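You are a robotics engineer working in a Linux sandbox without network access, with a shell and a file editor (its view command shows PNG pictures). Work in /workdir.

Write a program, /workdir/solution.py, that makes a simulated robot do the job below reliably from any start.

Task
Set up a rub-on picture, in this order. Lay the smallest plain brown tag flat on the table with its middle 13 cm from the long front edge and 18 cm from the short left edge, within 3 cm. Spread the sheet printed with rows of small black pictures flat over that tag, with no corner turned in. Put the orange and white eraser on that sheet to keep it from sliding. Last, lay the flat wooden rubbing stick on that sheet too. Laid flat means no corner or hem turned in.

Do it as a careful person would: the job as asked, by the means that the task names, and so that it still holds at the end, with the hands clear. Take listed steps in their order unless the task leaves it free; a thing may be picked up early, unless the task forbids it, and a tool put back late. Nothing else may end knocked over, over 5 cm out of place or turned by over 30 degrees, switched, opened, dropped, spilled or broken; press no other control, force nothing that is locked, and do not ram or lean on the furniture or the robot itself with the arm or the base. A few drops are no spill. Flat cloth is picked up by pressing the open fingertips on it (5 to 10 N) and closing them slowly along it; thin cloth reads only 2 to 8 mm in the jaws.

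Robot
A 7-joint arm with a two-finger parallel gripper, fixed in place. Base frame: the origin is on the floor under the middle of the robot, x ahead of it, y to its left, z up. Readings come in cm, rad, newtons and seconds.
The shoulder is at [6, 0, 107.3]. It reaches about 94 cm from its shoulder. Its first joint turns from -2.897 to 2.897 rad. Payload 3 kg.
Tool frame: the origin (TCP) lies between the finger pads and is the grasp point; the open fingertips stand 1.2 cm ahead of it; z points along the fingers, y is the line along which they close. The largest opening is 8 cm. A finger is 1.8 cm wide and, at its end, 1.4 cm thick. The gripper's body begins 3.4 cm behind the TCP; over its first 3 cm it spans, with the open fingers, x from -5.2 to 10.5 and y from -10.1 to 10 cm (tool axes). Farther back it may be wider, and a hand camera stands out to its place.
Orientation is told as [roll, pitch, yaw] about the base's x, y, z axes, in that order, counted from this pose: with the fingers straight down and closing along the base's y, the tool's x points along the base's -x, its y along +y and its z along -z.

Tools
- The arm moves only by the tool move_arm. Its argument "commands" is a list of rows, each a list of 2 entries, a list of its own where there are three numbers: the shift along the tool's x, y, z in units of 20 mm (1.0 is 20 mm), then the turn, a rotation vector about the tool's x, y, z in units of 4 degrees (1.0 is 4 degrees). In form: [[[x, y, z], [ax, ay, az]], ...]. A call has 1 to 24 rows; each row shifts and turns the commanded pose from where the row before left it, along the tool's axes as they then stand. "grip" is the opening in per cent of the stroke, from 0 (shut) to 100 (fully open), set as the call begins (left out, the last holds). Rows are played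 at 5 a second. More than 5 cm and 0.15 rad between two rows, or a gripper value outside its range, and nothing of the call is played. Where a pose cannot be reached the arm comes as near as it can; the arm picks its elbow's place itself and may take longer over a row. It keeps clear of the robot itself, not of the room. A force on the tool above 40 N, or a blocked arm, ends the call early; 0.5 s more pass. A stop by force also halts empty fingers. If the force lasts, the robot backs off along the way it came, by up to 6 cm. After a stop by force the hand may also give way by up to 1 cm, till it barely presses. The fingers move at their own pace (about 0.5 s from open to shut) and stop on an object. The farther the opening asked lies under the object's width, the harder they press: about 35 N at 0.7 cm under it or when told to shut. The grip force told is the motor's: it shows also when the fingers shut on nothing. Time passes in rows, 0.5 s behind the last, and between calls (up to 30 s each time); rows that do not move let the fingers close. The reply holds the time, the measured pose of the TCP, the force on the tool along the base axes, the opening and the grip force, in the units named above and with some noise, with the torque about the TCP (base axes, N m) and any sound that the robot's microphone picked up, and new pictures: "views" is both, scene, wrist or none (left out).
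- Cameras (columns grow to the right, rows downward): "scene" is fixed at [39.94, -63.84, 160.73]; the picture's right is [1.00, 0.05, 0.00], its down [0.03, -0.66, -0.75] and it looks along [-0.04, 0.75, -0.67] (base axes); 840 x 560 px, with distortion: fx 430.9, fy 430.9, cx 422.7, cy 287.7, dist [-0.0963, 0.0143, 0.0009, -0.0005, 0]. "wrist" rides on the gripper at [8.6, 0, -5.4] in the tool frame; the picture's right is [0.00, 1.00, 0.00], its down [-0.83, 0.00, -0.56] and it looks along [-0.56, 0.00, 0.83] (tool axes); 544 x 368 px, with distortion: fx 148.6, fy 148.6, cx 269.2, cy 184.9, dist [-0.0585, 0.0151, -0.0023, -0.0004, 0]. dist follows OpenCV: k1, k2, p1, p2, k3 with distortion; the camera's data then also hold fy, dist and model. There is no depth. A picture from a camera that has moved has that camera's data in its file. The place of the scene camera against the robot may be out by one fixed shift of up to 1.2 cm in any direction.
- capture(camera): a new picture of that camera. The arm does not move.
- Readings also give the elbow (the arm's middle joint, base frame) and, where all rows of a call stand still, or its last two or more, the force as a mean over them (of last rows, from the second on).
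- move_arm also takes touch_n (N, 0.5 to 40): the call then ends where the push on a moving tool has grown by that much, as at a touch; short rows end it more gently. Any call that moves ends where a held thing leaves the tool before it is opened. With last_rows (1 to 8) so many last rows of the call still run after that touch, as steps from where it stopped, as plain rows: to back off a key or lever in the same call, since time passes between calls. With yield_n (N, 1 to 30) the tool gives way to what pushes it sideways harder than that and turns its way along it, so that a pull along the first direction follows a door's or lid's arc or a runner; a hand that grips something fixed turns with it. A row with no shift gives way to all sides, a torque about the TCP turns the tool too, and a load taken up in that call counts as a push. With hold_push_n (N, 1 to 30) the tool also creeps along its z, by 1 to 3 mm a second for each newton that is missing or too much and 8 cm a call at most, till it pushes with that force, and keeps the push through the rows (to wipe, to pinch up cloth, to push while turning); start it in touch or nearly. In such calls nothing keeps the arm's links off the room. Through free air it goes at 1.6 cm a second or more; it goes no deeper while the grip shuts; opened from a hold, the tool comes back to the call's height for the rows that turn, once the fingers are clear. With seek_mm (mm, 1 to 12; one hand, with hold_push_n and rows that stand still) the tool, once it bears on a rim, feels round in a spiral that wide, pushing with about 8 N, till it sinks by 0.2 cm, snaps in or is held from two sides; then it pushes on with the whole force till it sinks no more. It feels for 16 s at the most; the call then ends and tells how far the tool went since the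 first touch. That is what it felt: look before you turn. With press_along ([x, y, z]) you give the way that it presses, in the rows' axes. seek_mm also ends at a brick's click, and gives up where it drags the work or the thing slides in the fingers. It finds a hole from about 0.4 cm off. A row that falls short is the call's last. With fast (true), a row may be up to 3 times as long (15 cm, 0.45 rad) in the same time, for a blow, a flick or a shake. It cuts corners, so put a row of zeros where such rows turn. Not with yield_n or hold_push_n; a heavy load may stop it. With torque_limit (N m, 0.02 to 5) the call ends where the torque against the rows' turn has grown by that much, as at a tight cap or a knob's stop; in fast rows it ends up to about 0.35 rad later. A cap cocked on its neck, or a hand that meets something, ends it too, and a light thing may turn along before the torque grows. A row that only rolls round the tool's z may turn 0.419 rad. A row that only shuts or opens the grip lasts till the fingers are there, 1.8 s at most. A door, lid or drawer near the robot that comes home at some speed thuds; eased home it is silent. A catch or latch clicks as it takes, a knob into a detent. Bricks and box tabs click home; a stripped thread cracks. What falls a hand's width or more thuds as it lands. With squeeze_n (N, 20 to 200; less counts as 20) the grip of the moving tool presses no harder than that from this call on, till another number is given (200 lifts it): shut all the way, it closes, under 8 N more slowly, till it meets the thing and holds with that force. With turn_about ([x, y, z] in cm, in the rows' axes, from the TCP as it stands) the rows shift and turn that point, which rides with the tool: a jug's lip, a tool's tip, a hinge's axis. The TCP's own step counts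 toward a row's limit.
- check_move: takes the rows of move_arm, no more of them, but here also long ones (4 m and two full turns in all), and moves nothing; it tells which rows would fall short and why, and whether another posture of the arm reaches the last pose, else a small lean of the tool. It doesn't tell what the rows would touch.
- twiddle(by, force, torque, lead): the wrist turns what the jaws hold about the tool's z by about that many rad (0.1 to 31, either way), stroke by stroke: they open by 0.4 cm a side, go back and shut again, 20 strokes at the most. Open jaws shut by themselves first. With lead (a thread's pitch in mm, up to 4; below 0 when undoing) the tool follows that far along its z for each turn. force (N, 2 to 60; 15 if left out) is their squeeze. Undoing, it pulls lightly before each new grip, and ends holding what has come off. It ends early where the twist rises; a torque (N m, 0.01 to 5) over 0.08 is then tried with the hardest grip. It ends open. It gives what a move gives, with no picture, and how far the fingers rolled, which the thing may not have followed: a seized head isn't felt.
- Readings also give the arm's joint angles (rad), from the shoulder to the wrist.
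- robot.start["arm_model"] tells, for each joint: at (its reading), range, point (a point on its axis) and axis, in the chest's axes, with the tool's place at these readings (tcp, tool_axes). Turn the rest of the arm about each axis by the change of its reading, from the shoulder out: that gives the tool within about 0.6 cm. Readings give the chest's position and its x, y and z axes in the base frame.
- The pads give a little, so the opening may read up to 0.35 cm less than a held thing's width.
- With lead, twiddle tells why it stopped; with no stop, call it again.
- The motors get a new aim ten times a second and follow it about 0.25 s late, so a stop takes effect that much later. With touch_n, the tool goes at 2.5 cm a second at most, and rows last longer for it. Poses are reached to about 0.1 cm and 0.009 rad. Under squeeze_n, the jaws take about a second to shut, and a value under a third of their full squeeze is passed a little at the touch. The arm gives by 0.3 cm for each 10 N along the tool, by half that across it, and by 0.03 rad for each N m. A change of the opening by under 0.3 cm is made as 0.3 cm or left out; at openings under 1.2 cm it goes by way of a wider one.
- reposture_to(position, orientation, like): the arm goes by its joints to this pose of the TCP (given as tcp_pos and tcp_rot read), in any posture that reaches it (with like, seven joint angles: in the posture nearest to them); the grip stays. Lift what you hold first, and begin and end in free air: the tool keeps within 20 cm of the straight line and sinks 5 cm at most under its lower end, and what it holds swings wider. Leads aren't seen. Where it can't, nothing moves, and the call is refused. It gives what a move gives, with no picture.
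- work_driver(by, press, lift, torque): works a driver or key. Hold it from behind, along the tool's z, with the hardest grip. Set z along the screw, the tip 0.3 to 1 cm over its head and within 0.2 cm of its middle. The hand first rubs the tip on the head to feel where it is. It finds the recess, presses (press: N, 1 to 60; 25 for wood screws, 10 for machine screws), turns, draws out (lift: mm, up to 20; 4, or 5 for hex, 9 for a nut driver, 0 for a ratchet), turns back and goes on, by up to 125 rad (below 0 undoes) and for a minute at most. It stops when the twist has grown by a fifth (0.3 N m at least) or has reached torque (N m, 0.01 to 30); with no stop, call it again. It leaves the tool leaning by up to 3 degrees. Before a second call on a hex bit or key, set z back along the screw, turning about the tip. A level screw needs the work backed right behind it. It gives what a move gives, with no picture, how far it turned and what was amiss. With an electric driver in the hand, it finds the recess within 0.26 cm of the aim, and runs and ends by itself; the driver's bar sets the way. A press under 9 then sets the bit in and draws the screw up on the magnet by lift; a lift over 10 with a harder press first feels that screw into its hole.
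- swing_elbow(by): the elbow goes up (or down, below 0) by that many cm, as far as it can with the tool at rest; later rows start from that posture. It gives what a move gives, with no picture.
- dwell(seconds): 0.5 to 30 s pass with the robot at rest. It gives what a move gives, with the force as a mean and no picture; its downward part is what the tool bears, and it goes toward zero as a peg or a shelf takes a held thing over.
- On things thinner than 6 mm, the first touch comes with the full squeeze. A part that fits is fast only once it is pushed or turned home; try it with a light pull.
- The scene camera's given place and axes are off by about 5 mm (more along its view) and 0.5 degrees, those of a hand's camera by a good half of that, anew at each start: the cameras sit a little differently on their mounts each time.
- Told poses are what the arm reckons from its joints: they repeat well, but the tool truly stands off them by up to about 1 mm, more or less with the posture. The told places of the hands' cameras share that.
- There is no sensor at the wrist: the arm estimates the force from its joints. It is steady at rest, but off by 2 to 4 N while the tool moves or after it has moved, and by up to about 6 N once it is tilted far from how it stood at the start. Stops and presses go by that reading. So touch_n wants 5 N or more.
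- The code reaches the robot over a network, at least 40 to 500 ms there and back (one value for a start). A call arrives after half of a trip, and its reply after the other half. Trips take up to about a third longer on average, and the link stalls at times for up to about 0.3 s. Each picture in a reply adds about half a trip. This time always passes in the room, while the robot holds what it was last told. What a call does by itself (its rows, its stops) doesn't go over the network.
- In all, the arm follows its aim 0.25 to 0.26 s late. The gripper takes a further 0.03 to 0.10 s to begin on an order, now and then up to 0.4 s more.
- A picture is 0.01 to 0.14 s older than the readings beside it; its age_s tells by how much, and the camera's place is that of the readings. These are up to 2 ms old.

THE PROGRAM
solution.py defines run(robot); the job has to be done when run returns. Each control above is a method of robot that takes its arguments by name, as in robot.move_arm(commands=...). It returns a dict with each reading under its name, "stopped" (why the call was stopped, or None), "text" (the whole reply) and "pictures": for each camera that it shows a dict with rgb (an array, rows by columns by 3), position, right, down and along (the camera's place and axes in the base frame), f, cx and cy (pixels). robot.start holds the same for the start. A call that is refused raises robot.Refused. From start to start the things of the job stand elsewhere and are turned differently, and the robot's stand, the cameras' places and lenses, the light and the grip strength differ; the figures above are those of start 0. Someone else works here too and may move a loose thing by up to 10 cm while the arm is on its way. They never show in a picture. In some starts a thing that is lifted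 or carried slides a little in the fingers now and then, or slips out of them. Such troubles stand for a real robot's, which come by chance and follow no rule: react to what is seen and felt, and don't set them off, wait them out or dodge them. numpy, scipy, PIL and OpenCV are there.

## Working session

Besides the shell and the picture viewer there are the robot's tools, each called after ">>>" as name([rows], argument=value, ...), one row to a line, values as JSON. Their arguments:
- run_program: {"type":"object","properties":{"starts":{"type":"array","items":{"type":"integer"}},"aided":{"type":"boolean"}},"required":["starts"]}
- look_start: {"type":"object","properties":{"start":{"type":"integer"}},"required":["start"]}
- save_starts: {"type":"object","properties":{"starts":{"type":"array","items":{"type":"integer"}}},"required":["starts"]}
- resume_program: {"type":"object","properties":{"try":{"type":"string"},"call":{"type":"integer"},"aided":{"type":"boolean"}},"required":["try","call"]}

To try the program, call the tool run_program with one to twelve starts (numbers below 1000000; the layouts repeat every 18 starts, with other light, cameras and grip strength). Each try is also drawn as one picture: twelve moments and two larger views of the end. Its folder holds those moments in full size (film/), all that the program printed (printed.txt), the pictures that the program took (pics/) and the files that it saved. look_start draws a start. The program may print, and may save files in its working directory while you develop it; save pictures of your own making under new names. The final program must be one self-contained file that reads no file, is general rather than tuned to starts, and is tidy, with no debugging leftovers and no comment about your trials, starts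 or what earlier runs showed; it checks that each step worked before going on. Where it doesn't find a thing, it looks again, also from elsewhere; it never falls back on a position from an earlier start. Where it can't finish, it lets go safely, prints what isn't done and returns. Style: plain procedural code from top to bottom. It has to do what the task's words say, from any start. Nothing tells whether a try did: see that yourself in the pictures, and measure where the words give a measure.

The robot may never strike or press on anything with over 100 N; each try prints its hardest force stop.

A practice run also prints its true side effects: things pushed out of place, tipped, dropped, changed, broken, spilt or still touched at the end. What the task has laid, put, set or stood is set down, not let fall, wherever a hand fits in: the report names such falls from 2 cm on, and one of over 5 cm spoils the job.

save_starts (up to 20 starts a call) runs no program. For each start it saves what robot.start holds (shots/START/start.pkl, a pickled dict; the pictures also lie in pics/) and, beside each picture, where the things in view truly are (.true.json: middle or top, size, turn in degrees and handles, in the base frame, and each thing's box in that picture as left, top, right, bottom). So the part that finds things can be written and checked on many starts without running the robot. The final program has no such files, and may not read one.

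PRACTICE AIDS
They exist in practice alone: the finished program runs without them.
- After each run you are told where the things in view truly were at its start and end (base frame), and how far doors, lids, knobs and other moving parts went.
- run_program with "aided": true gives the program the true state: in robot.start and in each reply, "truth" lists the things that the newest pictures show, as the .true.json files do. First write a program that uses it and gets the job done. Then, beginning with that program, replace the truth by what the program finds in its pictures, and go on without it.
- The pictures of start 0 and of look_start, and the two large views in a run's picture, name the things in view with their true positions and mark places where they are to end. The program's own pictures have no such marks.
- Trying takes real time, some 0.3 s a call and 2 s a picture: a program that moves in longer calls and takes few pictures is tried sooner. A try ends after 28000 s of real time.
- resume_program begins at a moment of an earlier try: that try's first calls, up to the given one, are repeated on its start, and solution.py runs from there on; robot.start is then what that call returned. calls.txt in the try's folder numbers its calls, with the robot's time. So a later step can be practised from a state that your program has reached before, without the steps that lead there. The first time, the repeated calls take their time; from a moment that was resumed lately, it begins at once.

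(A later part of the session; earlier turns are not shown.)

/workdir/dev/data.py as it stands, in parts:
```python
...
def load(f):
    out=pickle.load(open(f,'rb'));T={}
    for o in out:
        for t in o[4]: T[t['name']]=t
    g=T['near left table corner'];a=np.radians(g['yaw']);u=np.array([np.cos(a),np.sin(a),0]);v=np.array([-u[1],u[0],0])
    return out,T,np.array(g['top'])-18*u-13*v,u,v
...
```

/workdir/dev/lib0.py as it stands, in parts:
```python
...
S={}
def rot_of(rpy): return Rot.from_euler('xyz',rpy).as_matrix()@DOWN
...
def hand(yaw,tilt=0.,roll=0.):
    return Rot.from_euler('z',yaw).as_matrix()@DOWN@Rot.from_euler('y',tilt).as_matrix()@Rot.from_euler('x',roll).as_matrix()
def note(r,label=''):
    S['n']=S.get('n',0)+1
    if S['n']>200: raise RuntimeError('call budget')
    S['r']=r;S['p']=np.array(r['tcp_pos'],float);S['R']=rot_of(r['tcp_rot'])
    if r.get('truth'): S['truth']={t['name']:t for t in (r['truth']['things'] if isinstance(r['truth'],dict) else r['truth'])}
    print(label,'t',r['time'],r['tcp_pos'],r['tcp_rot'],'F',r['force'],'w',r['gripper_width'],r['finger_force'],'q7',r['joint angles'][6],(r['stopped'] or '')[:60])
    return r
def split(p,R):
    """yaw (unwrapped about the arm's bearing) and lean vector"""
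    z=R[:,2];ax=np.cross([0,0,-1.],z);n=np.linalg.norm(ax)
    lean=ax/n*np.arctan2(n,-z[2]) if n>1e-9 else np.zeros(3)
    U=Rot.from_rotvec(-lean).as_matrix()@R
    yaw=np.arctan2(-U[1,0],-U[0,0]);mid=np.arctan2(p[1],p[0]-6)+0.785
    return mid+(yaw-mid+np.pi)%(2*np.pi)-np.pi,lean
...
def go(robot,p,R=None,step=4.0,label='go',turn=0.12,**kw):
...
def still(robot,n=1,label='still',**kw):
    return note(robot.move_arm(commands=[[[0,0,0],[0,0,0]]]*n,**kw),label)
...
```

```bash
cd /workdir; grep -v "note<fly\|note<rest" runs/012_start0/log.txt | cut -c1-170 | sed -n '5,400p' | grep -v "see eraser" | head -150
```

```text
    see stick (62.7 20.0 0) b3 s1.04 truth (62.8 19.9 0)
SURVEY origin [-7.43 48.95 90.13] angle -45.25 mount [ 0.17  0.33 -0.48] [ 0.02  0.12 -0.1 ] tallest 15.5
    see tag (10.0 26.4 90) b0 s1.00 truth (9.9 26.3 90)
PLAN tag carry c0.2 off[-0.3  0.   1.2] skew0 h1.4 to (18.0 13.0 45) drag None
  #28 note<move t52.4 p[9.91, 26.16, 9.15] yaw90 tilt0 F[0.0, 0.0, 1.3] w8.01/0 q1 1.45 q7 0.57  
    see tag (9.9 26.3 90) b0 s1.11 truth (9.9 26.3 90)
  #30 note<move t54.3 p[9.95, 26.12, 4.03] yaw90 tilt0 F[0.2, -0.3, 1.5] w8.01/0 q1 1.44 q7 0.57  
    see tag (9.8 26.2 90) b0 s1.02 truth (9.9 26.3 90)
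  #32 note<move t56.5 p[9.85, 25.88, 2.27] yaw90 tilt0 F[0.8, 1.2, 1.7] w8.01/0 q1 1.44 q7 0.57  
  #33 note<move t58.7 p[9.82, 25.88, 1.14] yaw90 tilt0 F[-0.2, -0.1, 1.6] w8.01/0 q1 1.44 q7 0.57 stopped in row 9: the force on the tool changed by as much as was asked;
  #34 note<move t59.5 p[9.84, 25.88, 1.24] yaw90 tilt0 F[-0.8, 0.8, 1.5] w8.01/0 q1 1.44 q7 0.57  
  #36 note<move t63.2 p[9.86, 25.86, 2.64] yaw90 tilt0 F[-0.6, 0.5, -1.3] w5.90/20 q1 1.44 q7 0.57  
  #37 note<move t67.2 p[17.72, 12.84, 2.6] yaw45 tilt0 F[-1.0, 1.8, 0.3] w5.90/20 q1 1.51 q7 1.41  
  #38 note<move t69.5 p[17.82, 12.78, 1.23] yaw45 tilt0 F[-0.7, -0.6, 1.4] w5.90/20 q1 1.51 q7 1.40 stopped in row 9: the force on the tool changed by as much as was aske
  #39 note<move t70.3 p[17.84, 12.79, 1.38] yaw45 tilt0 F[-0.3, 0.9, 0.7] w5.90/20 q1 1.51 q7 1.39  
  #41 note<move t73.8 p[17.89, 12.85, 23.01] yaw45 tilt0 F[-0.5, 0.6, 0.3] w7.59/0 q1 1.49 q7 1.41  
    see tag (18.2 13.2 45) b0 s1.08 truth (18.1 13.1 45)
PLAN tag carry c0.2 off[-0.3  0.   1.2] skew0 h1.4 to (18.0 13.0 0) drag None
  #45 note<move t85.5 p[17.93, 12.96, 9.21] yaw225 tilt0 F[-0.5, 1.2, 1.4] w8.01/0 q1 1.42 q7 -1.75  
    see tag (18.2 13.2 45) b0 s1.20 truth (18.1 13.1 45)
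  #47 note<move t87.3 p[18.0, 12.97, 4.06] yaw225 tilt0 F[-0.5, 0.6, 1.6] w8.01/0 q1 1.41 q7 -1.75  
    see tag (18.3 13.2 45) b0 s1.20 truth (18.1 13.1 45)
  #49 note<move t89.4 p[18.04, 13.03, 2.26] yaw225 tilt0 F[0.3, 0.9, 2.1] w8.01/0 q1 1.40 q7 -1.76  
  #50 note<move t91.5 p[18.07, 13.03, 1.14] yaw225 tilt0 F[-0.1, -0.2, 1.5] w8.01/0 q1 1.40 q7 -1.76 stopped in row 8: the force on the tool changed by as much as was ask
  #51 note<move t92.3 p[18.07, 12.99, 1.22] yaw225 tilt0 F[0.6, 0.2, 0.9] w8.01/0 q1 1.40 q7 -1.74  
  #53 note<move t96.0 p[18.02, 13.02, 2.64] yaw226 tilt0 F[0.8, 0.5, 0.3] w5.90/20 q1 1.40 q7 -1.77  
  #54 note<move t98.4 p[17.67, 13.03, 2.6] yaw180 tilt0 F[0.1, -0.8, 0.7] w5.90/20 q1 1.36 q7 -0.96  
  #55 note<move t100.8 p[17.73, 13.01, 1.22] yaw180 tilt0 F[0.3, 0.0, 2.0] w5.90/20 q1 1.36 q7 -0.96 stopped in row 9: the force on the tool changed by as much as was ask
  #56 note<move t101.6 p[17.71, 13.0, 1.34] yaw180 tilt0 F[-0.1, 1.0, 0.3] w5.90/20 q1 1.36 q7 -0.95  
  #58 note<move t105.2 p[17.73, 12.95, 23.04] yaw180 tilt0 F[0.2, -0.5, 0.3] w7.59/0 q1 1.32 q7 -0.97  
    see tag (17.9 13.1 -0) b0 s1.05 truth (17.8 12.9 0)
    see sheet (44.8 17.0 107) b0 s1.00 truth (44.8 16.8 107)
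    see tag (18.2 13.1 -1) b0 s1.10 truth (17.8 12.9 0)
SHEET overlap -14.45 aside 3.93 square False covered False
  #64 note<move t116.3 p[44.83, 16.97, 9.14] yaw197 tilt0 F[0.3, 0.9, 0.7] w8.01/0 q1 0.80 q7 -1.88  
    see sheet (44.8 16.9 107) b0 s1.07 truth (44.8 16.8 107)
  #66 note<move t120.8 p[44.69, 16.89, 2.0] yaw197 tilt0 F[0.6, 1.4, 2.0] w8.01/0 q1 0.79 q7 -1.86  
  #67 note<move t122.6 p[44.69, 16.92, 1.22] yaw197 tilt0 F[-0.3, 1.0, 2.8] w8.01/0 q1 0.79 q7 -1.87 stopped in row 6: the force on the tool changed by as much as was ask
  #69 note<move t128.1 p[31.9, 13.02, 1.2] yaw180 tilt0 F[0.5, 0.1, 6.1] w8.01/0 q1 0.92 q7 -1.30  
  #70 note<move t129.2 p[31.87, 12.99, 3.01] yaw180 tilt0 F[0.2, 1.0, 0.3] w8.01/0 q1 0.92 q7 -1.31  
  #71 note<move t131.2 p[31.95, 12.99, 22.97] yaw180 tilt0 F[0.2, 1.1, -0.1] w8.01/0 q1 0.92 q7 -1.33  
    see tag (17.9 13.1 0) b0 s1.08 truth (17.8 12.9 0)
    see sheet (31.9 13.1 90) b0 s0.99 truth (31.9 12.9 91)
    see tag (17.9 13.1 0) b0 s1.08 truth (17.8 12.9 0)
SHEET overlap -1.55 aside -0.05 square True covered False
  #75 note<move t139.9 p[27.47, 13.09, 9.17] yaw180 tilt0 F[-0.6, 0.9, 2.2] w8.01/0 q1 1.14 q7 -1.18  
    see sheet (31.9 13.0 91) b0 s1.08 truth (31.9 12.9 91)
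    see tag (18.2 13.0 -0) b0 s1.14 truth (17.8 12.9 0)
  #77 note<move t144.4 p[27.58, 12.94, 2.01] yaw181 tilt0 F[0.5, 0.9, 1.7] w8.01/0 q1 1.13 q7 -1.18  
  #78 note<move t146.2 p[27.41, 12.98, 1.2] yaw181 tilt0 F[-0.4, -0.1, 2.3] w8.01/0 q1 1.13 q7 -1.18 stopped in row 6: the force on the tool changed by as much as was ask
  #81 note<move t155.5 p[24.54, 12.99, 1.22] yaw180 tilt0 F[2.4, -0.6, 8.2] w7.31/0 q1 1.15 q7 -1.11  
  #82 note<move t156.6 p[24.54, 12.93, 3.04] yaw180 tilt0 F[-0.5, 0.8, -0.1] w7.31/0 q1 1.15 q7 -1.11  
  #83 note<move t158.6 p[24.6, 12.98, 23.02] yaw180 tilt0 F[-0.4, -0.3, 0.0] w7.31/0 q1 1.13 q7 -1.13  
    see tag (18.1 13.1 0) b0 s1.11 truth (17.8 12.9 0)
    see sheet (29.1 13.1 90) b0 s1.00 truth (29.0 12.9 90)
    see tag (18.1 13.1 -0) b0 s1.11 truth (17.8 12.9 0)
SHEET overlap 1.40 aside -0.04 square True covered True
  #87 note<move t167.2 p[34.86, 13.04, 9.15] yaw180 tilt0 F[-1.0, -0.3, 0.9] w8.01/0 q1 1.01 q7 -1.33  
    see sheet (29.1 12.9 90) b0 s1.00 truth (29.0 12.9 90)
  #89 note<move t171.6 p[34.92, 12.89, 2.0] yaw180 tilt0 F[0.1, 0.7, 1.6] w8.01/0 q1 1.01 q7 -1.33  
  #90 note<move t173.4 p[34.92, 12.86, 1.22] yaw180 tilt0 F[-1.0, 0.3, 2.6] w8.01/0 q1 1.01 q7 -1.33 stopped in row 6: the force on the tool changed by as much as was ask
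  #92 note<move t176.6 p[30.28, 13.21, 1.23] yaw180 tilt0 F[1.2, -0.8, 6.2] w8.01/0 q1 1.05 q7 -1.24  
  #93 note<move t177.7 p[30.3, 13.14, 3.09] yaw180 tilt0 F[0.8, 1.0, -0.6] w8.01/0 q1 1.05 q7 -1.24  
  #94 note<move t179.7 p[30.28, 13.18, 22.97] yaw180 tilt0 F[-1.7, 1.1, -0.2] w8.01/0 q1 1.04 q7 -1.25  
    see tag (18.1 13.2 1) b0 s1.00 truth (17.8 12.9 0)
    see sheet (24.3 13.4 90) b0 s1.00 truth (24.4 13.2 90)
    see tag (18.0 13.1 -0) b0 s1.02 truth (17.8 12.9 0)
SHEET overlap 6.14 aside 0.26 square True covered True
  #98 note<move t190.5 p[24.3, 4.92, 9.26] yaw90 tilt0 F[0.0, 0.8, 0.1] w8.01/0 q1 1.33 q7 0.57  
    see sheet (24.3 13.3 90) b0 s1.04 truth (24.4 13.2 90)
  #100 note<move t194.9 p[24.25, 4.83, 2.0] yaw90 tilt0 F[-0.2, 0.9, 1.1] w8.01/0 q1 1.32 q7 0.57  
  #101 note<move t196.8 p[24.25, 4.85, 1.22] yaw90 tilt0 F[-0.4, 0.5, 1.8] w8.01/0 q1 1.32 q7 0.57 stopped in row 7: the force on the tool changed by as much as was asked
  #103 note<move t200.3 p[18.01, 4.6, 1.22] yaw90 tilt0 F[1.5, -0.2, 5.5] w8.01/0 q1 1.36 q7 0.69  
  #104 note<move t201.5 p[18.03, 4.6, 3.02] yaw90 tilt0 F[0.2, 0.6, 0.0] w8.01/0 q1 1.36 q7 0.68  
  #105 note<move t203.4 p[17.98, 4.58, 23.04] yaw90 tilt0 F[0.6, 1.3, 0.0] w8.01/0 q1 1.36 q7 0.67  
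    see tag (23.5 13.3 90) b0 s0.24 truth (17.8 12.9 0)
    see sheet (18.2 13.1 90) b0 s0.99 truth (18.2 13.0 90)
    see tag (23.7 13.4 90) b0 s0.21 truth (17.8 12.9 0)
SHEET overlap 12.21 aside -0.00 square True covered True
PLAN eraser carry c1.9 off[0.  0.  1.2] skew15 h1.4 to (20.8 13.1 90) drag None
  #111 note<move t219.6 p[57.99, 30.79, 9.22] yaw78 tilt0 F[0.2, 0.8, 1.4] w4.89/0 q1 0.70 q7 -0.05  
  #113 note<move t221.5 p[58.05, 30.82, 3.97] yaw78 tilt0 F[0.1, 0.4, 1.1] w4.89/0 q1 0.69 q7 -0.07  
  #115 note<move t223.2 p[57.92, 30.54, 3.2] yaw78 tilt0 F[-0.2, 1.2, 2.3] w4.89/0 q1 0.69 q7 -0.07  
  #116 note<move t226.5 p[57.91, 30.66, 1.16] yaw78 tilt0 F[-0.1, 0.7, 1.9] w4.89/0 q1 0.69 q7 -0.07 stopped in row 14: the force on the tool changed by as much as was as
  #117 note<move t227.3 p[57.88, 30.58, 1.42] yaw78 tilt0 F[-0.1, 0.4, 1.3] w4.89/0 q1 0.68 q7 -0.08  
  #119 note<move t231.6 p[57.9, 30.6, 2.83] yaw78 tilt0 F[-0.9, 0.8, 0.9] w1.17/0 q1 0.69 q7 -0.07 stopped in row 3: the held thing left the tool; the commanded pose is n
MISHAP a move was stopped: stopped in row 3: the held thing left the tool; the commanded pose is now the measured one
  #121 note<move t234.9 p[57.87, 30.59, 22.94] yaw78 tilt0 F[-0.6, 0.1, 0.3] w3.77/0 q1 0.67 q7 -0.04  
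PLAN eraser carry c0.4 off[0.  0.  1.2] skew0 h1.4 to (20.8 13.1 90) drag None
  #125 note<move t247.4 p[57.47, 30.71, 9.27] yaw79 tilt0 F[-1.4, 1.2, 1.5] w4.37/0 q1 0.70 q7 -0.06  
  #127 note<move t249.3 p[57.47, 30.75, 3.99] yaw79 tilt0 F[-0.2, 0.9, 1.6] w4.37/0 q1 0.69 q7 -0.08  
  #129 note<move t251.2 p[57.38, 30.64, 3.17] yaw79 tilt0 F[-0.3, 0.5, 1.6] w4.37/0 q1 0.69 q7 -0.07  
  #130 note<move t254.6 p[57.41, 30.69, 1.14] yaw79 tilt0 F[-0.3, 0.9, 1.7] w4.37/0 q1 0.69 q7 -0.07 stopped in row 14: the force on the tool changed by as much as was as
  #131 note<move t255.3 p[57.42, 30.67, 1.45] yaw79 tilt0 F[-0.8, 0.8, -0.1] w4.37/0 q1 0.69 q7 -0.07  
  #133 note<move t259.2 p[57.39, 30.61, 2.79] yaw79 tilt0 F[-0.7, 1.0, -0.4] w2.13/18 q1 0.69 q7 -0.07  
  #134 note<move t264.6 p[20.75, 13.26, 2.7] yaw89 tilt0 F[1.1, 0.0, -0.1] w2.11/20 q1 0.99 q7 0.54  
  #135 note<move t266.3 p[20.72, 13.3, 2.0] yaw89 tilt0 F[0.2, -0.3, 2.5] w2.11/20 q1 0.99 q7 0.55 stopped in row 6: the force on the tool changed by as much as was asked
  #136 note<move t267.0 p[20.74, 13.27, 2.11] yaw90 tilt0 F[-0.2, 1.0, 0.8] w2.11/21 q1 0.99 q7 0.52  
  #138 note<move t270.3 p[20.81, 13.24, 23.01] yaw90 tilt0 F[0.2, 1.3, -0.1] w3.80/0 q1 0.98 q7 0.45  
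    see sheet (18.2 13.2 90) b0 s0.99 truth (18.2 13.0 90)
    see tag (11.9 16.0 -0) b0 s0.18 truth (17.8 12.9 0)
    see stick (62.8 20.0 0) b3 s1.05 truth (62.8 19.9 0)
PLAN stick carry c0.0 off[0.  0.  1.2] skew0 h4.0 to (14.9 13.2 90) drag None
  #144 note<move t288.6 p[62.82, 20.04, 12.16] yaw-0 tilt0 F[0.1, 0.8, 0.7] w3.64/0 q1 0.34 q7 1.18  
    see stick (62.8 20.0 -180) b3 s1.06 truth (62.8 19.9 0)
  #146 note<move t290.4 p[62.89, 19.94, 7.04] yaw0 tilt1 F[0.1, 0.9, 1.4] w3.64/0 q1 0.34 q7 1.18  
    see stick (62.8 20.0 0) b3 s0.96 truth (62.8 19.9 0)
  #148 note<move t292.6 p[62.77, 20.02, 5.18] yaw0 tilt0 F[-0.1, 0.2, 1.5] w3.64/0 q1 0.34 q7 1.18  
  #149 note<move t294.8 p[62.79, 20.08, 4.12] yaw0 tilt0 F[-0.3, 1.3, 1.6] w3.64/0 q1 0.34 q7 1.18 stopped in row 8: the force on the tool changed by as much as was asked
  #150 note<move t295.6 p[62.79, 20.08, 4.13] yaw0 tilt0 F[-0.3, 1.3, 1.3] w3.64/0 q1 0.34 q7 1.18  
  #152 note<move t299.5 p[62.75, 20.04, 5.15] yaw0 tilt0 F[0.7, 0.7, 0.2] w0.91/23 q1 0.33 q7 1.17  
  #153 note<move t301.1 p[51.26, 20.06, 5.2] yaw-0 tilt0 F[0.9, 0.4, -0.6] w0.00/16 q1 0.44 q7 1.41 stopped in row 6: the held thing left the tool; the commanded pose is 
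MISHAP a move was stopped: stopped in row 6: the held thing left the tool; the commanded pose is now the measured one
  #155 note<move t304.2 p[51.28, 19.98, 22.97] yaw-0 tilt0 F[-0.4, 0.8, 1.0] w2.60/0 q1 0.43 q7 1.37  
    see stick (54.8 20.8 5) b0 s1.02 truth (54.3 20.7 5)
PLAN stick carry c2.7 off[-1.5  0.   1.2] skew0 h4.2 to (14.9 13.2 90) drag None
  #159 note<move t320.4 p[53.35, 20.66, 9.2] yaw5 tilt0 F[0.6, 0.8, 1.9] w3.61/0 q1 0.51 q7 1.28  
    see stick (57.6 21.1 -175) b0 s1.02 truth (54.3 20.7 5)
MISHAP the stick has moved
  #161 note<move t322.9 p[53.37, 20.67, 23.0] yaw5 tilt0 F[-0.1, 0.5, -0.6] w3.61/0 q1 0.55 q7 1.28  
    see stick (54.4 20.9 6) b0 s0.97 truth (54.3 20.7 5)
PLAN stick carry c2.1 off[-1.5  0.   1.2] skew0 h4.2 to (14.9 13.2 90) drag None
  #165 note<move t338.8 p[52.9, 20.73, 9.23] yaw6 tilt0 F[-0.4, 0.9, 1.6] w3.61/0 q1 0.53 q7 1.26  
    see stick (57.7 21.1 -175) b0 s1.01 truth (54.3 20.7 5)
MISHAP the stick has moved
  #167 note<move t341.3 p[52.84, 20.64, 22.96] yaw6 tilt0 F[0.4, 1.0, -0.4] w3.61/0 q1 0.56 q7 1.26  
    see stick (54.5 20.9 6) b0 s0.98 truth (54.3 20.7 5)
PLAN stick carry c2.1 off[-1.5  0.   1.2] skew0 h4.2 to (14.9 13.2 90) drag None
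  #171 note<move t357.2 p[52.96, 20.64, 9.2] yaw6 tilt0 F[-0.3, 0.7, 0.8] w3.59/0 q1 0.53 q7 1.27  
    see stick (57.7 21.1 5) b0 s1.01 truth (54.3 20.7 5)
MISHAP the stick has moved
  #173 note<move t359.7 p[52.91, 20.66, 23.02] yaw6 tilt0 F[-0.3, 1.7, 0.4] w3.59/0 q1 0.56 q7 1.27  
    see stick (54.4 20.9 6) b0 s0.98 truth (54.3 20.7 5)
PLAN stick carry c2.1 off[-1.5  0.   1.2] skew0 h4.2 to (14.9 13.2 90) drag None
  #177 note<move t376.0 p[52.94, 20.77, 9.28] yaw6 tilt0 F[0.7, 0.7, 0.8] w3.59/0 q1 0.54 q7 1.27  
    see stick (57.7 21.1 5) b0 s1.01 truth (54.3 20.7 5)
MISHAP the stick has moved
  #179 note<move t378.5 p[52.86, 20.67, 23.01] yaw6 tilt0 F[0.7, 1.6, -0.4] w3.59/0 q1 0.57 q7 1.27  
    see stick (54.5 20.9 6) b0 s0.97 truth (54.3 20.7 5)
PLAN stick carry c2.1 off[-1.5  0.   1.2] skew0 h4.2 to (14.9 13.2 90) drag None
  #183 note<move t394.6 p[52.96, 20.69, 9.25] yaw6 tilt0 F[-0.7, 0.3, 1.3] w3.61/0 q1 0.52 q7 1.27  
    see stick (57.7 21.1 5) b0 s1.01 truth (54.3 20.7 5)
MISHAP the stick has moved
  #185 note<move t397.0 p[53.04, 20.72, 23.02] yaw6 tilt0 F[0.3, 1.0, 0.4] w3.61/0 q1 0.56 q7 1.27  
    see stick (54.5 20.9 6) b0 s0.98 truth (54.3 20.7 5)
PLAN stick carry c2.1 off[-1.5  0.   1.2] skew0 h4.2 to (14.9 13.2 90) drag None
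  #189 note<move t413.0 p[52.95, 20.71, 9.26] yaw6 tilt0 F[-0.2, 1.3, 0.5] w3.61/0 q1 0.53 q7 1.27  
    see stick (57.7 21.1 5) b0 s1.02 truth (54.3 20.7 5)
MISHAP the stick has moved
  #191 note<move t415.5 p[52.91, 20.76, 23.02] yaw6 tilt0 F[-0.6, 1.1, -0.7] w3.61/0 q1 0.56 q7 1.27  
```

View /workdir/runs/012_start0/film.png

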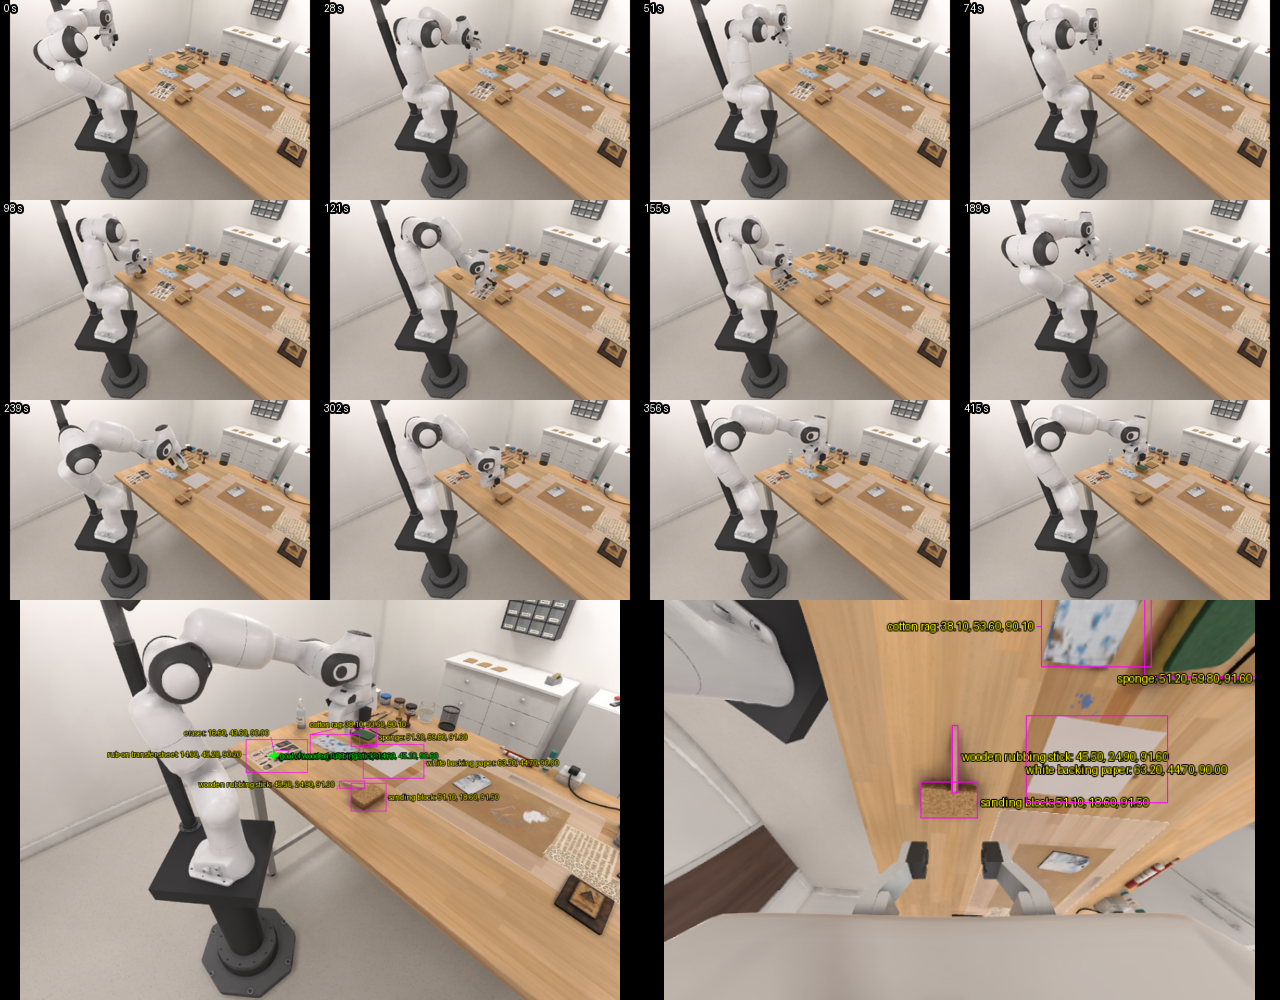

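```bash
cd /workdir; for s in 1 2 9; do echo "== $s"; grep "PLAN\|SHEET\|MISHAP\|SURVEY" runs/012_start$s/log.txt | cut -c1-150; done; grep -v "note<fly\|note<rest" runs/012_start1/log.txt | cut -c1-130 | sed -n '6,70p'
```

```text
== 1
SURVEY origin [-7.4  48.82 90.16] angle -45.25 mount [ 0.1  -0.31 -0.02] [ 0.38 -0.21 -0.1 ] tallest 15.5
PLAN tag carry c0.2 off[-0.3  0.   1.2] skew0 h1.4 to (18.0 13.0 0) drag None
SHEET overlap -14.55 aside 3.98 square False covered False
SHEET overlap -1.36 aside 0.09 square True covered False
SHEET overlap 0.05 aside 0.50 square True covered False
SHEET overlap 0.20 aside 0.61 square True covered False
PLAN tag carry c0.2 off[-0.3  0.   1.2] skew0 h1.4 to (18.0 13.0 0) drag None
SHEET overlap -3.54 aside -0.17 square True covered False
SHEET overlap -1.59 aside 0.21 square True covered False
SHEET overlap 1.48 aside -0.04 square True covered True
SHEET overlap 5.85 aside -0.21 square True covered True
SHEET overlap 12.18 aside 0.17 square True covered True
PLAN eraser carry c1.0 off[ 0.  -0.   1.2] skew0 h1.4 to (20.6 13.5 -88) drag None
PLAN stick carry c0.0 off[0.  0.  1.2] skew0 h4.0 to (14.7 13.3 92) drag None
== 2
SURVEY origin [-7.61 55.75 90.04] angle -45.00 mount [-0.16  0.07  0.5 ] [-0.2  -0.24  0.03] tallest 15.5
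PLAN tag carry c0.2 off[-0.3  0.   1.2] skew0 h1.4 to (18.0 13.0 45) drag None
PLAN tag carry c0.2 off[-0.3  0.   1.2] skew0 h1.4 to (18.0 13.0 0) drag None
SHEET overlap -14.37 aside 3.92 square False covered False
SHEET overlap -1.35 aside 0.12 square True covered False
SHEET overlap 1.34 aside -0.66 square True covered True
SHEET overlap 5.91 aside 0.11 square True covered True
SHEET overlap 12.27 aside 0.15 square True covered True
PLAN eraser carry c0.0 off[0.  0.  1.2] skew0 h1.4 to (20.6 13.4 92) drag None
PLAN stick carry c0.0 off[0.  0.  1.2] skew0 h4.0 to (14.7 13.2 92) drag None
== 9
SURVEY origin [-7.44 48.43 90.1 ] angle -45.00 mount [ 0.15 -0.01 -0.23] [-0.18 -0.37  0.01] tallest 15.5
PLAN tag carry c0.2 off[-0.3  0.   1.2] skew0 h1.4 to (18.0 13.0 0) drag None
SHEET overlap -14.07 aside 4.05 square False covered False
SHEET overlap -1.50 aside 0.00 square True covered False
SHEET overlap 1.38 aside -0.14 square True covered True
SHEET overlap 5.99 aside 0.13 square True covered True
SHEET overlap 12.13 aside 0.05 square True covered True
PLAN eraser carry c1.0 off[0.  0.  1.2] skew0 h1.4 to (21.1 13.1 -90) drag None
PLAN stick carry c0.0 off[0.  0.  1.2] skew0 h4.0 to (15.2 13.1 90) drag None
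SURVEY origin [-7.4  48.82 90.16] angle -45.25 mount [ 0.1  -0.31 -0.02] [ 0.38 -0.21 -0.1 ] tallest 15.5
    see eraser (44.7 39.0 -21) b0 s0.86 truth (44.8 39.1 -27)
    see tag (15.1 45.2 90) b0 s1.05 truth (15.1 45.2 90)
PLAN tag carry c0.2 off[-0.3  0.   1.2] skew0 h1.4 to (18.0 13.0 0) drag None
  #28 note<move t49.0 p[15.12, 44.76, 9.14] yaw270 tilt0 F[1.7, 0.0, -2.1] w8.01/0 q1 1.15 q7 -2.73  
    see tag (15.1 45.3 90) b0 s1.17 truth (15.1 45.2 90)
  #30 note<move t50.9 p[15.04, 44.88, 4.02] yaw270 tilt1 F[-1.4, 0.3, -0.8] w8.01/0 q1 1.13 q7 -2.73  
    see tag (15.2 45.4 90) b0 s1.14 truth (15.1 45.2 90)
  #32 note<move t53.1 p[15.13, 44.99, 2.31] yaw270 tilt0 F[-1.0, 0.9, 1.7] w8.01/0 q1 1.14 q7 -2.73  
  #33 note<move t55.6 p[15.12, 45.12, 1.14] yaw270 tilt0 F[0.7, 0.0, 1.4] w7.98/0 q1 1.13 q7 -2.73 stopped in row 9: the force on 
  #34 note<move t56.3 p[15.08, 45.09, 1.22] yaw270 tilt0 F[1.4, 0.0, 0.7] w8.01/0 q1 1.13 q7 -2.73  
  #36 note<move t59.5 p[15.1, 45.09, 2.58] yaw270 tilt0 F[-1.0, 0.4, 0.0] w5.92/20 q1 1.13 q7 -2.73  
  #37 note<move t64.8 p[17.8, 30.67, 2.65] yaw180 tilt0 F[1.4, 0.5, 0.1] w5.92/20 q1 1.42 q7 -1.21  
  #38 note<move t67.2 p[17.65, 13.03, 2.59] yaw180 tilt0 F[1.6, 0.2, -0.4] w5.92/20 q1 1.52 q7 -0.95  
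  #39 note<move t69.5 p[17.57, 13.03, 1.19] yaw180 tilt0 F[-1.1, 0.3, 1.4] w5.92/20 q1 1.52 q7 -0.95 stopped in row 9: the force o
  #40 note<move t70.3 p[17.57, 13.01, 1.27] yaw180 tilt0 F[-0.6, 0.0, 0.2] w5.92/20 q1 1.52 q7 -0.95  
  #42 note<move t73.8 p[17.59, 13.06, 23.1] yaw180 tilt0 F[0.2, -0.3, -1.5] w7.59/0 q1 1.51 q7 -0.93  
    see eraser (44.5 38.5 -10) b0 s0.72 truth (44.8 39.1 -27)
    see tag (17.7 13.1 -0) b0 s1.02 truth (17.6 13.0 0)
    see eraser (44.9 38.9 -22) b0 s0.88 truth (44.8 39.1 -27)
    see sheet (44.7 17.0 107) b0 s1.01 truth (44.7 16.9 107)
    see tag (18.0 13.1 -1) b0 s0.99 truth (17.6 13.0 0)
SHEET overlap -14.55 aside 3.98 square False covered False
  #48 note<move t85.0 p[44.76, 17.01, 9.3] yaw197 tilt0 F[0.5, -0.1, 1.0] w8.01/0 q1 0.80 q7 -1.88  
    see sheet (44.8 16.9 107) b0 s1.08 truth (44.7 16.9 107)
  #50 note<move t89.5 p[44.79, 16.95, 1.98] yaw197 tilt0 F[1.9, -0.3, -0.2] w8.01/0 q1 0.80 q7 -1.88  
  #51 note<move t91.3 p[44.79, 16.99, 1.2] yaw197 tilt0 F[0.2, 0.2, 0.0] w8.01/0 q1 0.80 q7 -1.88 stopped in row 6: the force on t
  #53 note<move t96.8 p[31.69, 13.03, 1.19] yaw180 tilt0 F[2.6, -0.3, 6.5] w8.01/0 q1 0.92 q7 -1.29  
  #54 note<move t98.0 p[31.62, 12.97, 2.94] yaw180 tilt0 F[2.3, -1.2, -0.4] w8.01/0 q1 0.93 q7 -1.30  
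  #55 note<move t100.0 p[31.7, 13.03, 23.04] yaw180 tilt0 F[1.0, 0.9, -0.3] w8.01/0 q1 0.93 q7 -1.32  
    see tag (17.8 13.1 -0) b0 s1.03 truth (17.6 13.0 0)
    see eraser (44.7 38.8 -18) b0 s0.80 truth (44.8 39.1 -27)
    see sheet (31.5 13.1 90) b0 s0.99 truth (31.5 13.0 90)
    see tag (17.8 13.1 -0) b0 s1.03 truth (17.6 13.0 0)
SHEET overlap -1.36 aside 0.09 square True covered False
  #59 note<move t108.2 p[27.09, 13.05, 9.18] yaw180 tilt0 F[0.3, 1.2, -1.2] w8.01/0 q1 1.18 q7 -1.16  
    see sheet (31.6 12.9 90) b0 s1.08 truth (31.5 13.0 90)
    see tag (18.0 13.0 -0) b0 s1.13 truth (17.6 13.0 0)
  #61 note<move t112.7 p[27.18, 12.85, 1.96] yaw180 tilt0 F[0.7, 1.0, 1.3] w8.01/0 q1 1.17 q7 -1.17  
  #62 note<move t114.7 p[27.15, 12.93, 1.22] yaw180 tilt0 F[0.8, 0.4, 0.6] w8.01/0 q1 1.17 q7 -1.17 stopped in row 7: the force on
  #65 note<move t119.4 p[24.38, 12.96, 1.19] yaw180 tilt0 F[1.2, -1.9, 6.8] w7.21/0 q1 1.19 q7 -1.10  
  #66 note<move t120.6 p[24.4, 12.86, 2.99] yaw180 tilt0 F[1.3, 0.0, -0.8] w7.17/0 q1 1.19 q7 -1.11  
  #67 note<move t122.5 p[24.28, 12.92, 22.95] yaw180 tilt0 F[-1.0, 1.2, 0.3] w7.17/0 q1 1.17 q7 -1.12  
    see tag (16.6 13.1 -0) b0 s1.00 truth (16.4 13.0 0)
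    see eraser (44.6 38.7 -16) b0 s0.78 truth (44.8 39.1 -27)
    see sheet (28.9 13.6 90) b0 s1.01 truth (28.8 13.5 90)
    see tag (16.6 13.1 -0) b0 s1.00 truth (16.4 13.0 0)
SHEET overlap 0.05 aside 0.50 square True covered False
  #71 note<move t131.3 p[24.53, 13.6, 9.2] yaw180 tilt0 F[0.2, -1.0, -0.5] w7.98/0 q1 1.20 q7 -1.11  
    see sheet (28.8 13.6 90) b0 s1.07 truth (28.8 13.5 90)
    see tag (16.7 13.0 -0) b0 s1.11 truth (16.4 13.0 0)
  #73 note<move t135.8 p[24.38, 13.61, 2.04] yaw180 tilt0 F[2.2, 0.2, 2.1] w7.98/0 q1 1.19 q7 -1.11  
  #74 note<move t137.6 p[24.37, 13.63, 1.2] yaw180 tilt0 F[1.2, 0.3, 0.2] w7.98/0 q1 1.19 q7 -1.11 stopped in row 6: the force on 
  #77 note<move t141.7 p[23.15, 13.07, 1.19] yaw180 tilt0 F[4.2, 0.1, 5.4] w7.21/0 q1 1.20 q7 -1.07  
  #78 note<move t142.9 p[23.17, 12.92, 2.93] yaw180 tilt0 F[-0.4, 0.8, -0.5] w7.17/0 q1 1.20 q7 -1.07  
  #79 note<move t144.9 p[23.18, 13.01, 23.08] yaw180 tilt0 F[0.0, -0.5, -0.6] w7.17/0 q1 1.18 q7 -1.10  
    see tag (15.3 12.9 -0) b0 s1.00 truth (15.1 12.8 -1)
    see eraser (44.6 38.7 -14) b0 s0.78 truth (44.8 39.1 -27)
    see sheet (27.5 13.4 90) b0 s1.01 truth (27.6 13.3 90)
    see tag (15.3 12.9 -0) b0 s1.00 truth (15.1 12.8 -1)
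SHEET overlap 0.20 aside 0.61 square True covered False
    see eraser (44.5 38.5 -8) b0 s0.71 truth (44.8 39.1 -27)
    see tag (15.3 12.8 -0) b0 s1.00 truth (15.1 12.8 -1)
  #85 note<move t156.0 p[27.55, 13.47, 9.23] yaw180 tilt0 F[0.6, 0.5, 1.6] w7.98/0 q1 1.17 q7 -1.17  
    see sheet (27.7 13.3 90) b0 s1.06 truth (27.6 13.3 90)
```

```bash
cd /workdir; python - <<'E'
import json,glob
for f in glob.glob('shots/*/pics/*.true.json')+glob.glob('runs/*/pics/*.true.json'):
    d=json.load(open(f))
    L=d if isinstance(d,list) else d.get('things',[])
    b=[t for t in L if 'block' in t['name']]
    if b: print(f,b); break
E
ls runs/012_start0 runs/012_start0/pics | head -20; nproc
```

```text
shots/3/pics/000_wrist.true.json [{'name': 'sanding block', 'centre': [50.9, 25.5, 91.5], 'size': [11.0, 6.2, 3.0], 'yaw': 45.0, 'tilt': 0, 'foot_top_z': [90.0, 93.0], 'box': [205, 185, 254, 225]}]
runs/012_start0:
calls.txt
film
film.png
heights.npy
log.txt
pics
printed.txt
solution.py

runs/012_start0/pics:
000_scene.json
000_scene.png
000_wrist.json
000_wrist.png
002_wrist.json
002_wrist.png
005_wrist.json
005_wrist.png
007_wrist.json
2
```

```bash
cd /workdir; sed -n '62,67p' runs/012_start1/calls.txt | cut -c1-400; cat dev/lib0.py | head -80
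```

```text
62 114.7 s move_arm
63 116.1 s move_arm
64 117.6 s move_arm
65 119.4 s move_arm
66 120.6 s move_arm
67 122.5 s move_arm
import pickle
import numpy as np, cv2
from scipy.spatial.transform import Rotation as Rot
DOWN=np.diag([-1.,1.,-1.])
S={}
def rot_of(rpy): return Rot.from_euler('xyz',rpy).as_matrix()@DOWN
def rpy_of(R): return Rot.from_matrix(R@DOWN).as_euler('xyz')
def hand(yaw,tilt=0.,roll=0.):
    return Rot.from_euler('z',yaw).as_matrix()@DOWN@Rot.from_euler('y',tilt).as_matrix()@Rot.from_euler('x',roll).as_matrix()
def note(r,label=''):
    S['n']=S.get('n',0)+1
    if S['n']>200: raise RuntimeError('call budget')
    S['r']=r;S['p']=np.array(r['tcp_pos'],float);S['R']=rot_of(r['tcp_rot'])
    if r.get('truth'): S['truth']={t['name']:t for t in (r['truth']['things'] if isinstance(r['truth'],dict) else r['truth'])}
    print(label,'t',r['time'],r['tcp_pos'],r['tcp_rot'],'F',r['force'],'w',r['gripper_width'],r['finger_force'],'q7',r['joint angles'][6],(r['stopped'] or '')[:60])
    return r
def split(p,R):
    """yaw (unwrapped about the arm's bearing) and lean vector"""
    z=R[:,2];ax=np.cross([0,0,-1.],z);n=np.linalg.norm(ax)
    lean=ax/n*np.arctan2(n,-z[2]) if n>1e-9 else np.zeros(3)
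    U=Rot.from_rotvec(-lean).as_matrix()@R
    yaw=np.arctan2(-U[1,0],-U[0,0]);mid=np.arctan2(p[1],p[0]-6)+0.785
    return mid+(yaw-mid+np.pi)%(2*np.pi)-np.pi,lean
def join(yaw,lean): return Rot.from_rotvec(lean).as_matrix()@hand(yaw)
def rows_to(p0,R0,p1,R1,step=4.0,turn=0.12):
    y0,l0=split(p0,R0);y1,l1=split(p1,R1)
    n=max(1,int(np.ceil(max(np.linalg.norm(p1-p0)/step,np.hypot(y1-y0,np.linalg.norm(l1-l0))/turn))))
    Rs=[join(y0+(y1-y0)*k/n,l0+(l1-l0)*k/n) for k in range(n+1)]
    return [[(A.T@(p1-p0)/n/2).tolist(),(np.degrees(Rot.from_matrix(A.T@B).as_rotvec())/4).tolist()] for A,B in zip(Rs,Rs[1:])]
def go(robot,p,R=None,step=4.0,label='go',turn=0.12,**kw):
    R=S['R'] if R is None else R
    rows=rows_to(S['p'],S['R'],np.array(p,float),R,step,turn)
    for i in range(0,len(rows),24):
        k=kw if i+24>=len(rows) else {a:b for a,b in kw.items() if a!='views'}
        r=note(robot.move_arm(commands=rows[i:i+24],**k),label)
        if r['stopped']: break
    if 'touch_n' not in kw and 'hold_push_n' not in kw and np.linalg.norm(S['p']-p)>1: raise RuntimeError('fell short: '+r['text'])
    return r
def still(robot,n=1,label='still',**kw):
    return note(robot.move_arm(commands=[[[0,0,0],[0,0,0]]]*n,**kw),label)
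def tframe():
    g=S['truth']['near left table corner'];a=np.radians(g['yaw']);u=np.array([np.cos(a),np.sin(a),0]);v=np.array([-u[1],u[0],0])
    return np.array(g['top'])-18*u-13*v,u,v,a+np.pi/2
Z=np.array([0,0,1.])
def sheet(label=''):
    s=S['truth'].get('rub-on transfer sheet')
    if s is None: print('   no sheet');return
    C,u,v,_=S['frame']
    f=lambda p:[round(float((np.array(p)-C)@a),1) for a in (u,v,Z)]
    print('   SHEET',label,'c',f(s['centre']),[f(c) for c in s['own_corners']],'top',s['top_z'],'open',s['lies_open'])
def thing(name):
    s=S['truth'].get(name)
    if s is None: print('   no',name);return
    C,u,v,_=S['frame']
    f=lambda p:[round(float((np.array(p)-C)@a),1) for a in (u,v,Z)]
    print('   ',name,f(s['centre']),s['yaw'],s['tilt'],s['foot_top_z'])
def sheet_pose():
    sh=S['truth']['rub-on transfer sheet'];oc=np.array(sh['own_corners']);c=oc.mean(0);c[2]=90
    e=oc[3]-oc[0]+oc[2]-oc[1];return c,np.arctan2(e[1],e[0])
def dirv(a): return np.array([np.cos(a),np.sin(a),0])
def press(robot,p,R,f=6):
    go(robot,p+2.2*Z,R)
    go(robot,p+.8*Z,R,step=.4,touch_n=5,label='touch')
    still(robot,4,hold_push_n=f)
```

```bash
cd /workdir; cat > dev/e9.py <<'E'
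def run(robot):
    import builtins
    out=builtins.print
    globals()['print']=lambda *a:None
    note(robot.start); still(robot,1,views='both')
    p0=S['p'].copy(); R0=S['R']; y,l=split(p0,R0); R0=hand(y)
    def corners():
        s=S['truth']['rub-on transfer sheet'];oc=np.array(s['own_corners']);return oc,s['top_z']
    for k,(f,roll) in enumerate([(6,0),(6,0),(6,.009),(6,-.009),(10,0),(10,.009),(10,-.009),(14,0),(14,.009),(14,-.009),(6,0)]):
        R=hand(y,0,roll)
        go(robot,p0+1*Z,R,grip=100,views='wrist');oc0,_=corners()
        go(robot,p0-1.8*Z,R,step=.2,touch_n=5)
        r0=S['r']
        r=still(robot,4,hold_push_n=f)
        r2=still(robot,4,hold_push_n=f,grip=91,views='wrist')
        oc,top=corners()
        d=[np.linalg.norm(oc[a]-oc[b]) for a,b in((0,3),(1,2))]
        ty=S['R'][:,1];tx=S['R'][:,0]
        out(f,roll,'rollmeas %.4f %.4f'%(rot_of(r0['tcp_rot'])[2,1],rot_of(r['tcp_rot'])[2,1]),'Fz',r0['force'][2],r['force'][2],r2['force'][2],'Tx %.2f %.2f %.2f'%tuple(np.dot(q['wrist_torque'],tx) for q in (r0,r,r2)),'w',r2['gripper_width'],'len',np.round(d,2),'top',top,'shift %.2f'%((oc-oc0).mean(0)@ty))
        go(robot,S['p']+1.5*Z,R)
E
cat dev/lib0.py dev/e9.py > solution.py
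```

```text
(no output)
```

>>> resume_program(try="012_start1", call=61, aided=true)

```text
start 1: the program ran to its end; ended at 203 s after 56 calls; force stops 0; side effects: none; picture: runs/013_start1/film.png
truly, at the start (base frame, cm): small tag middle [35.3, 69.9, 90.1], turned -45.0 degrees; near left table corner top [14.1, 45.3, 90.0], turned -45.0 degrees; rub-on transfer sheet middle [36.1, 29.0, 90.0], its own corners [[24.6, 23.2, 90.1], [37.7, 16.3, 90.0], [47.5, 34.8, 90.0], [34.4, 41.7, 90.1]], 100% lying open; eraser middle [51.9, 44.5, 90.6], turned -72.0 degrees; wooden rubbing stick middle [50.9, 18.4, 93.1], turned -45.0 degrees; mister button middle [22.2, 69.7, 103.4], slid to -0.0 (shut 0.0, open 0.7); water mister middle [22.2, 69.7, 96.0], turned -45.0 degrees; cotton rag middle [38.1, 53.6, 90.1], its own corners [[27.3, 56.7, 90.1], [42.2, 43.5, 90.1], [42.6, 43.7, 90.3], [27.6, 56.6, 90.3]], 53% lying open; sponge middle [51.2, 59.8, 91.6]
truly, at the end (base frame, cm): small tag middle [14.2, 45.5, 90.1], turned -135.0 degrees; near left table corner top [14.1, 45.3, 90.0], turned -45.0 degrees; rub-on transfer sheet middle [23.8, 35.6, 90.0], its own corners [[11.1, 33.8, 90.1], [21.2, 23.0, 90.0], [36.5, 37.3, 90.0], [26.4, 48.1, 90.1]], 100% lying open; eraser middle [51.9, 44.5, 90.6], turned -72.0 degrees; wooden rubbing stick middle [50.9, 18.4, 93.1], turned -45.0 degrees; cotton rag middle [38.1, 53.6, 90.1], its own corners [[27.3, 56.7, 90.1], [42.2, 43.5, 90.1], [42.6, 43.7, 90.3], [27.6, 56.6, 90.3]], 53% lying open; water mister middle [22.2, 69.7, 96.0], turned -45.0 degrees; mister button middle [22.2, 69.7, 103.4], slid to -0.0 (shut 0.0, open 0.7); sanding block middle [50.9, 18.4, 91.5],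 turned 45.0 degrees; sponge middle [51.2, 59.8, 91.6]; white backing paper middle [63.2, 44.7, 90.0], its own corners [[50.5, 42.6, 90.0], [60.9, 32.1, 90.0], [75.9, 46.8, 90.0], [65.6, 57.3, 90.0]], 100% lying open
truly, parts that move: mister button slides from 0 (shut) to 7 (open) mm: -0 at the start, -0 to -0 on the way, -0 at the end
6 0 rollmeas 0.0000 0.0000 Fz 0.9 5.2 4.8 Tx -0.08 -0.06 0.08 w 7.21 len [20.08 20.51] top 91.6 shift -0.05
6 0 rollmeas 0.0000 0.0000 Fz 0.4 6.2 4.1 Tx 0.01 -0.32 0.01 w 7.21 len [20.15 20.44] top 91.6 shift 0.04
6 0.009 rollmeas -0.0050 -0.0010 Fz 0.4 6.8 5.8 Tx 0.10 -0.24 -0.07 w 7.31 len [20.22 20.58] top 91.5 shift -0.11
6 -0.009 rollmeas 0.0070 0.0000 Fz 0.3 5.7 4.8 Tx -0.12 0.22 0.13 w 7.21 len [21. 21.] top 90.1 shift 0.44
10 0 rollmeas 0.0020 0.0000 Fz 0.5 7.8 9.9 Tx 0.21 0.08 -0.14 w 7.21 len [20.15 20.37] top 91.6 shift -0.12
10 0.009 rollmeas -0.0070 0.0000 Fz 0.9 9.5 10.2 Tx -0.06 -0.23 -0.30 w 7.24 len [21.   20.93] top 90.1 shift -0.32
10 -0.009 rollmeas 0.0030 0.0000 Fz 1.3 9.2 10.6 Tx 0.04 0.16 0.16 w 7.17 len [20.15 20.44] top 91.6 shift -0.11
14 0 rollmeas -0.0020 0.0000 Fz -0.2 14.3 18.1 Tx 0.08 -0.21 -0.34 w 7.21 len [20.23 20.37] top 91.7 shift -0.04
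14 0.009 rollmeas -0.0070 0.0000 Fz 1.7 14.0 14.6 Tx 0.11 -0.28 -0.38 w 7.24 len [20.3 20.3] top 91.8 shift -0.05
14 -0.009 rollmeas 0.0100 -0.0000 Fz -0.1 11.8 16.1 Tx -0.12 0.21 0.29 w 7.21 len [20.24 20.3 ] top 91.9 shift -0.09
6 0 rollmeas -0.0020 0.0000 Fz -0.2 6.1 7.6 Tx -0.04 0.05 -0.01 w 7.21 len [20.38 20.8 ] top 91.2 shift -0.02
```

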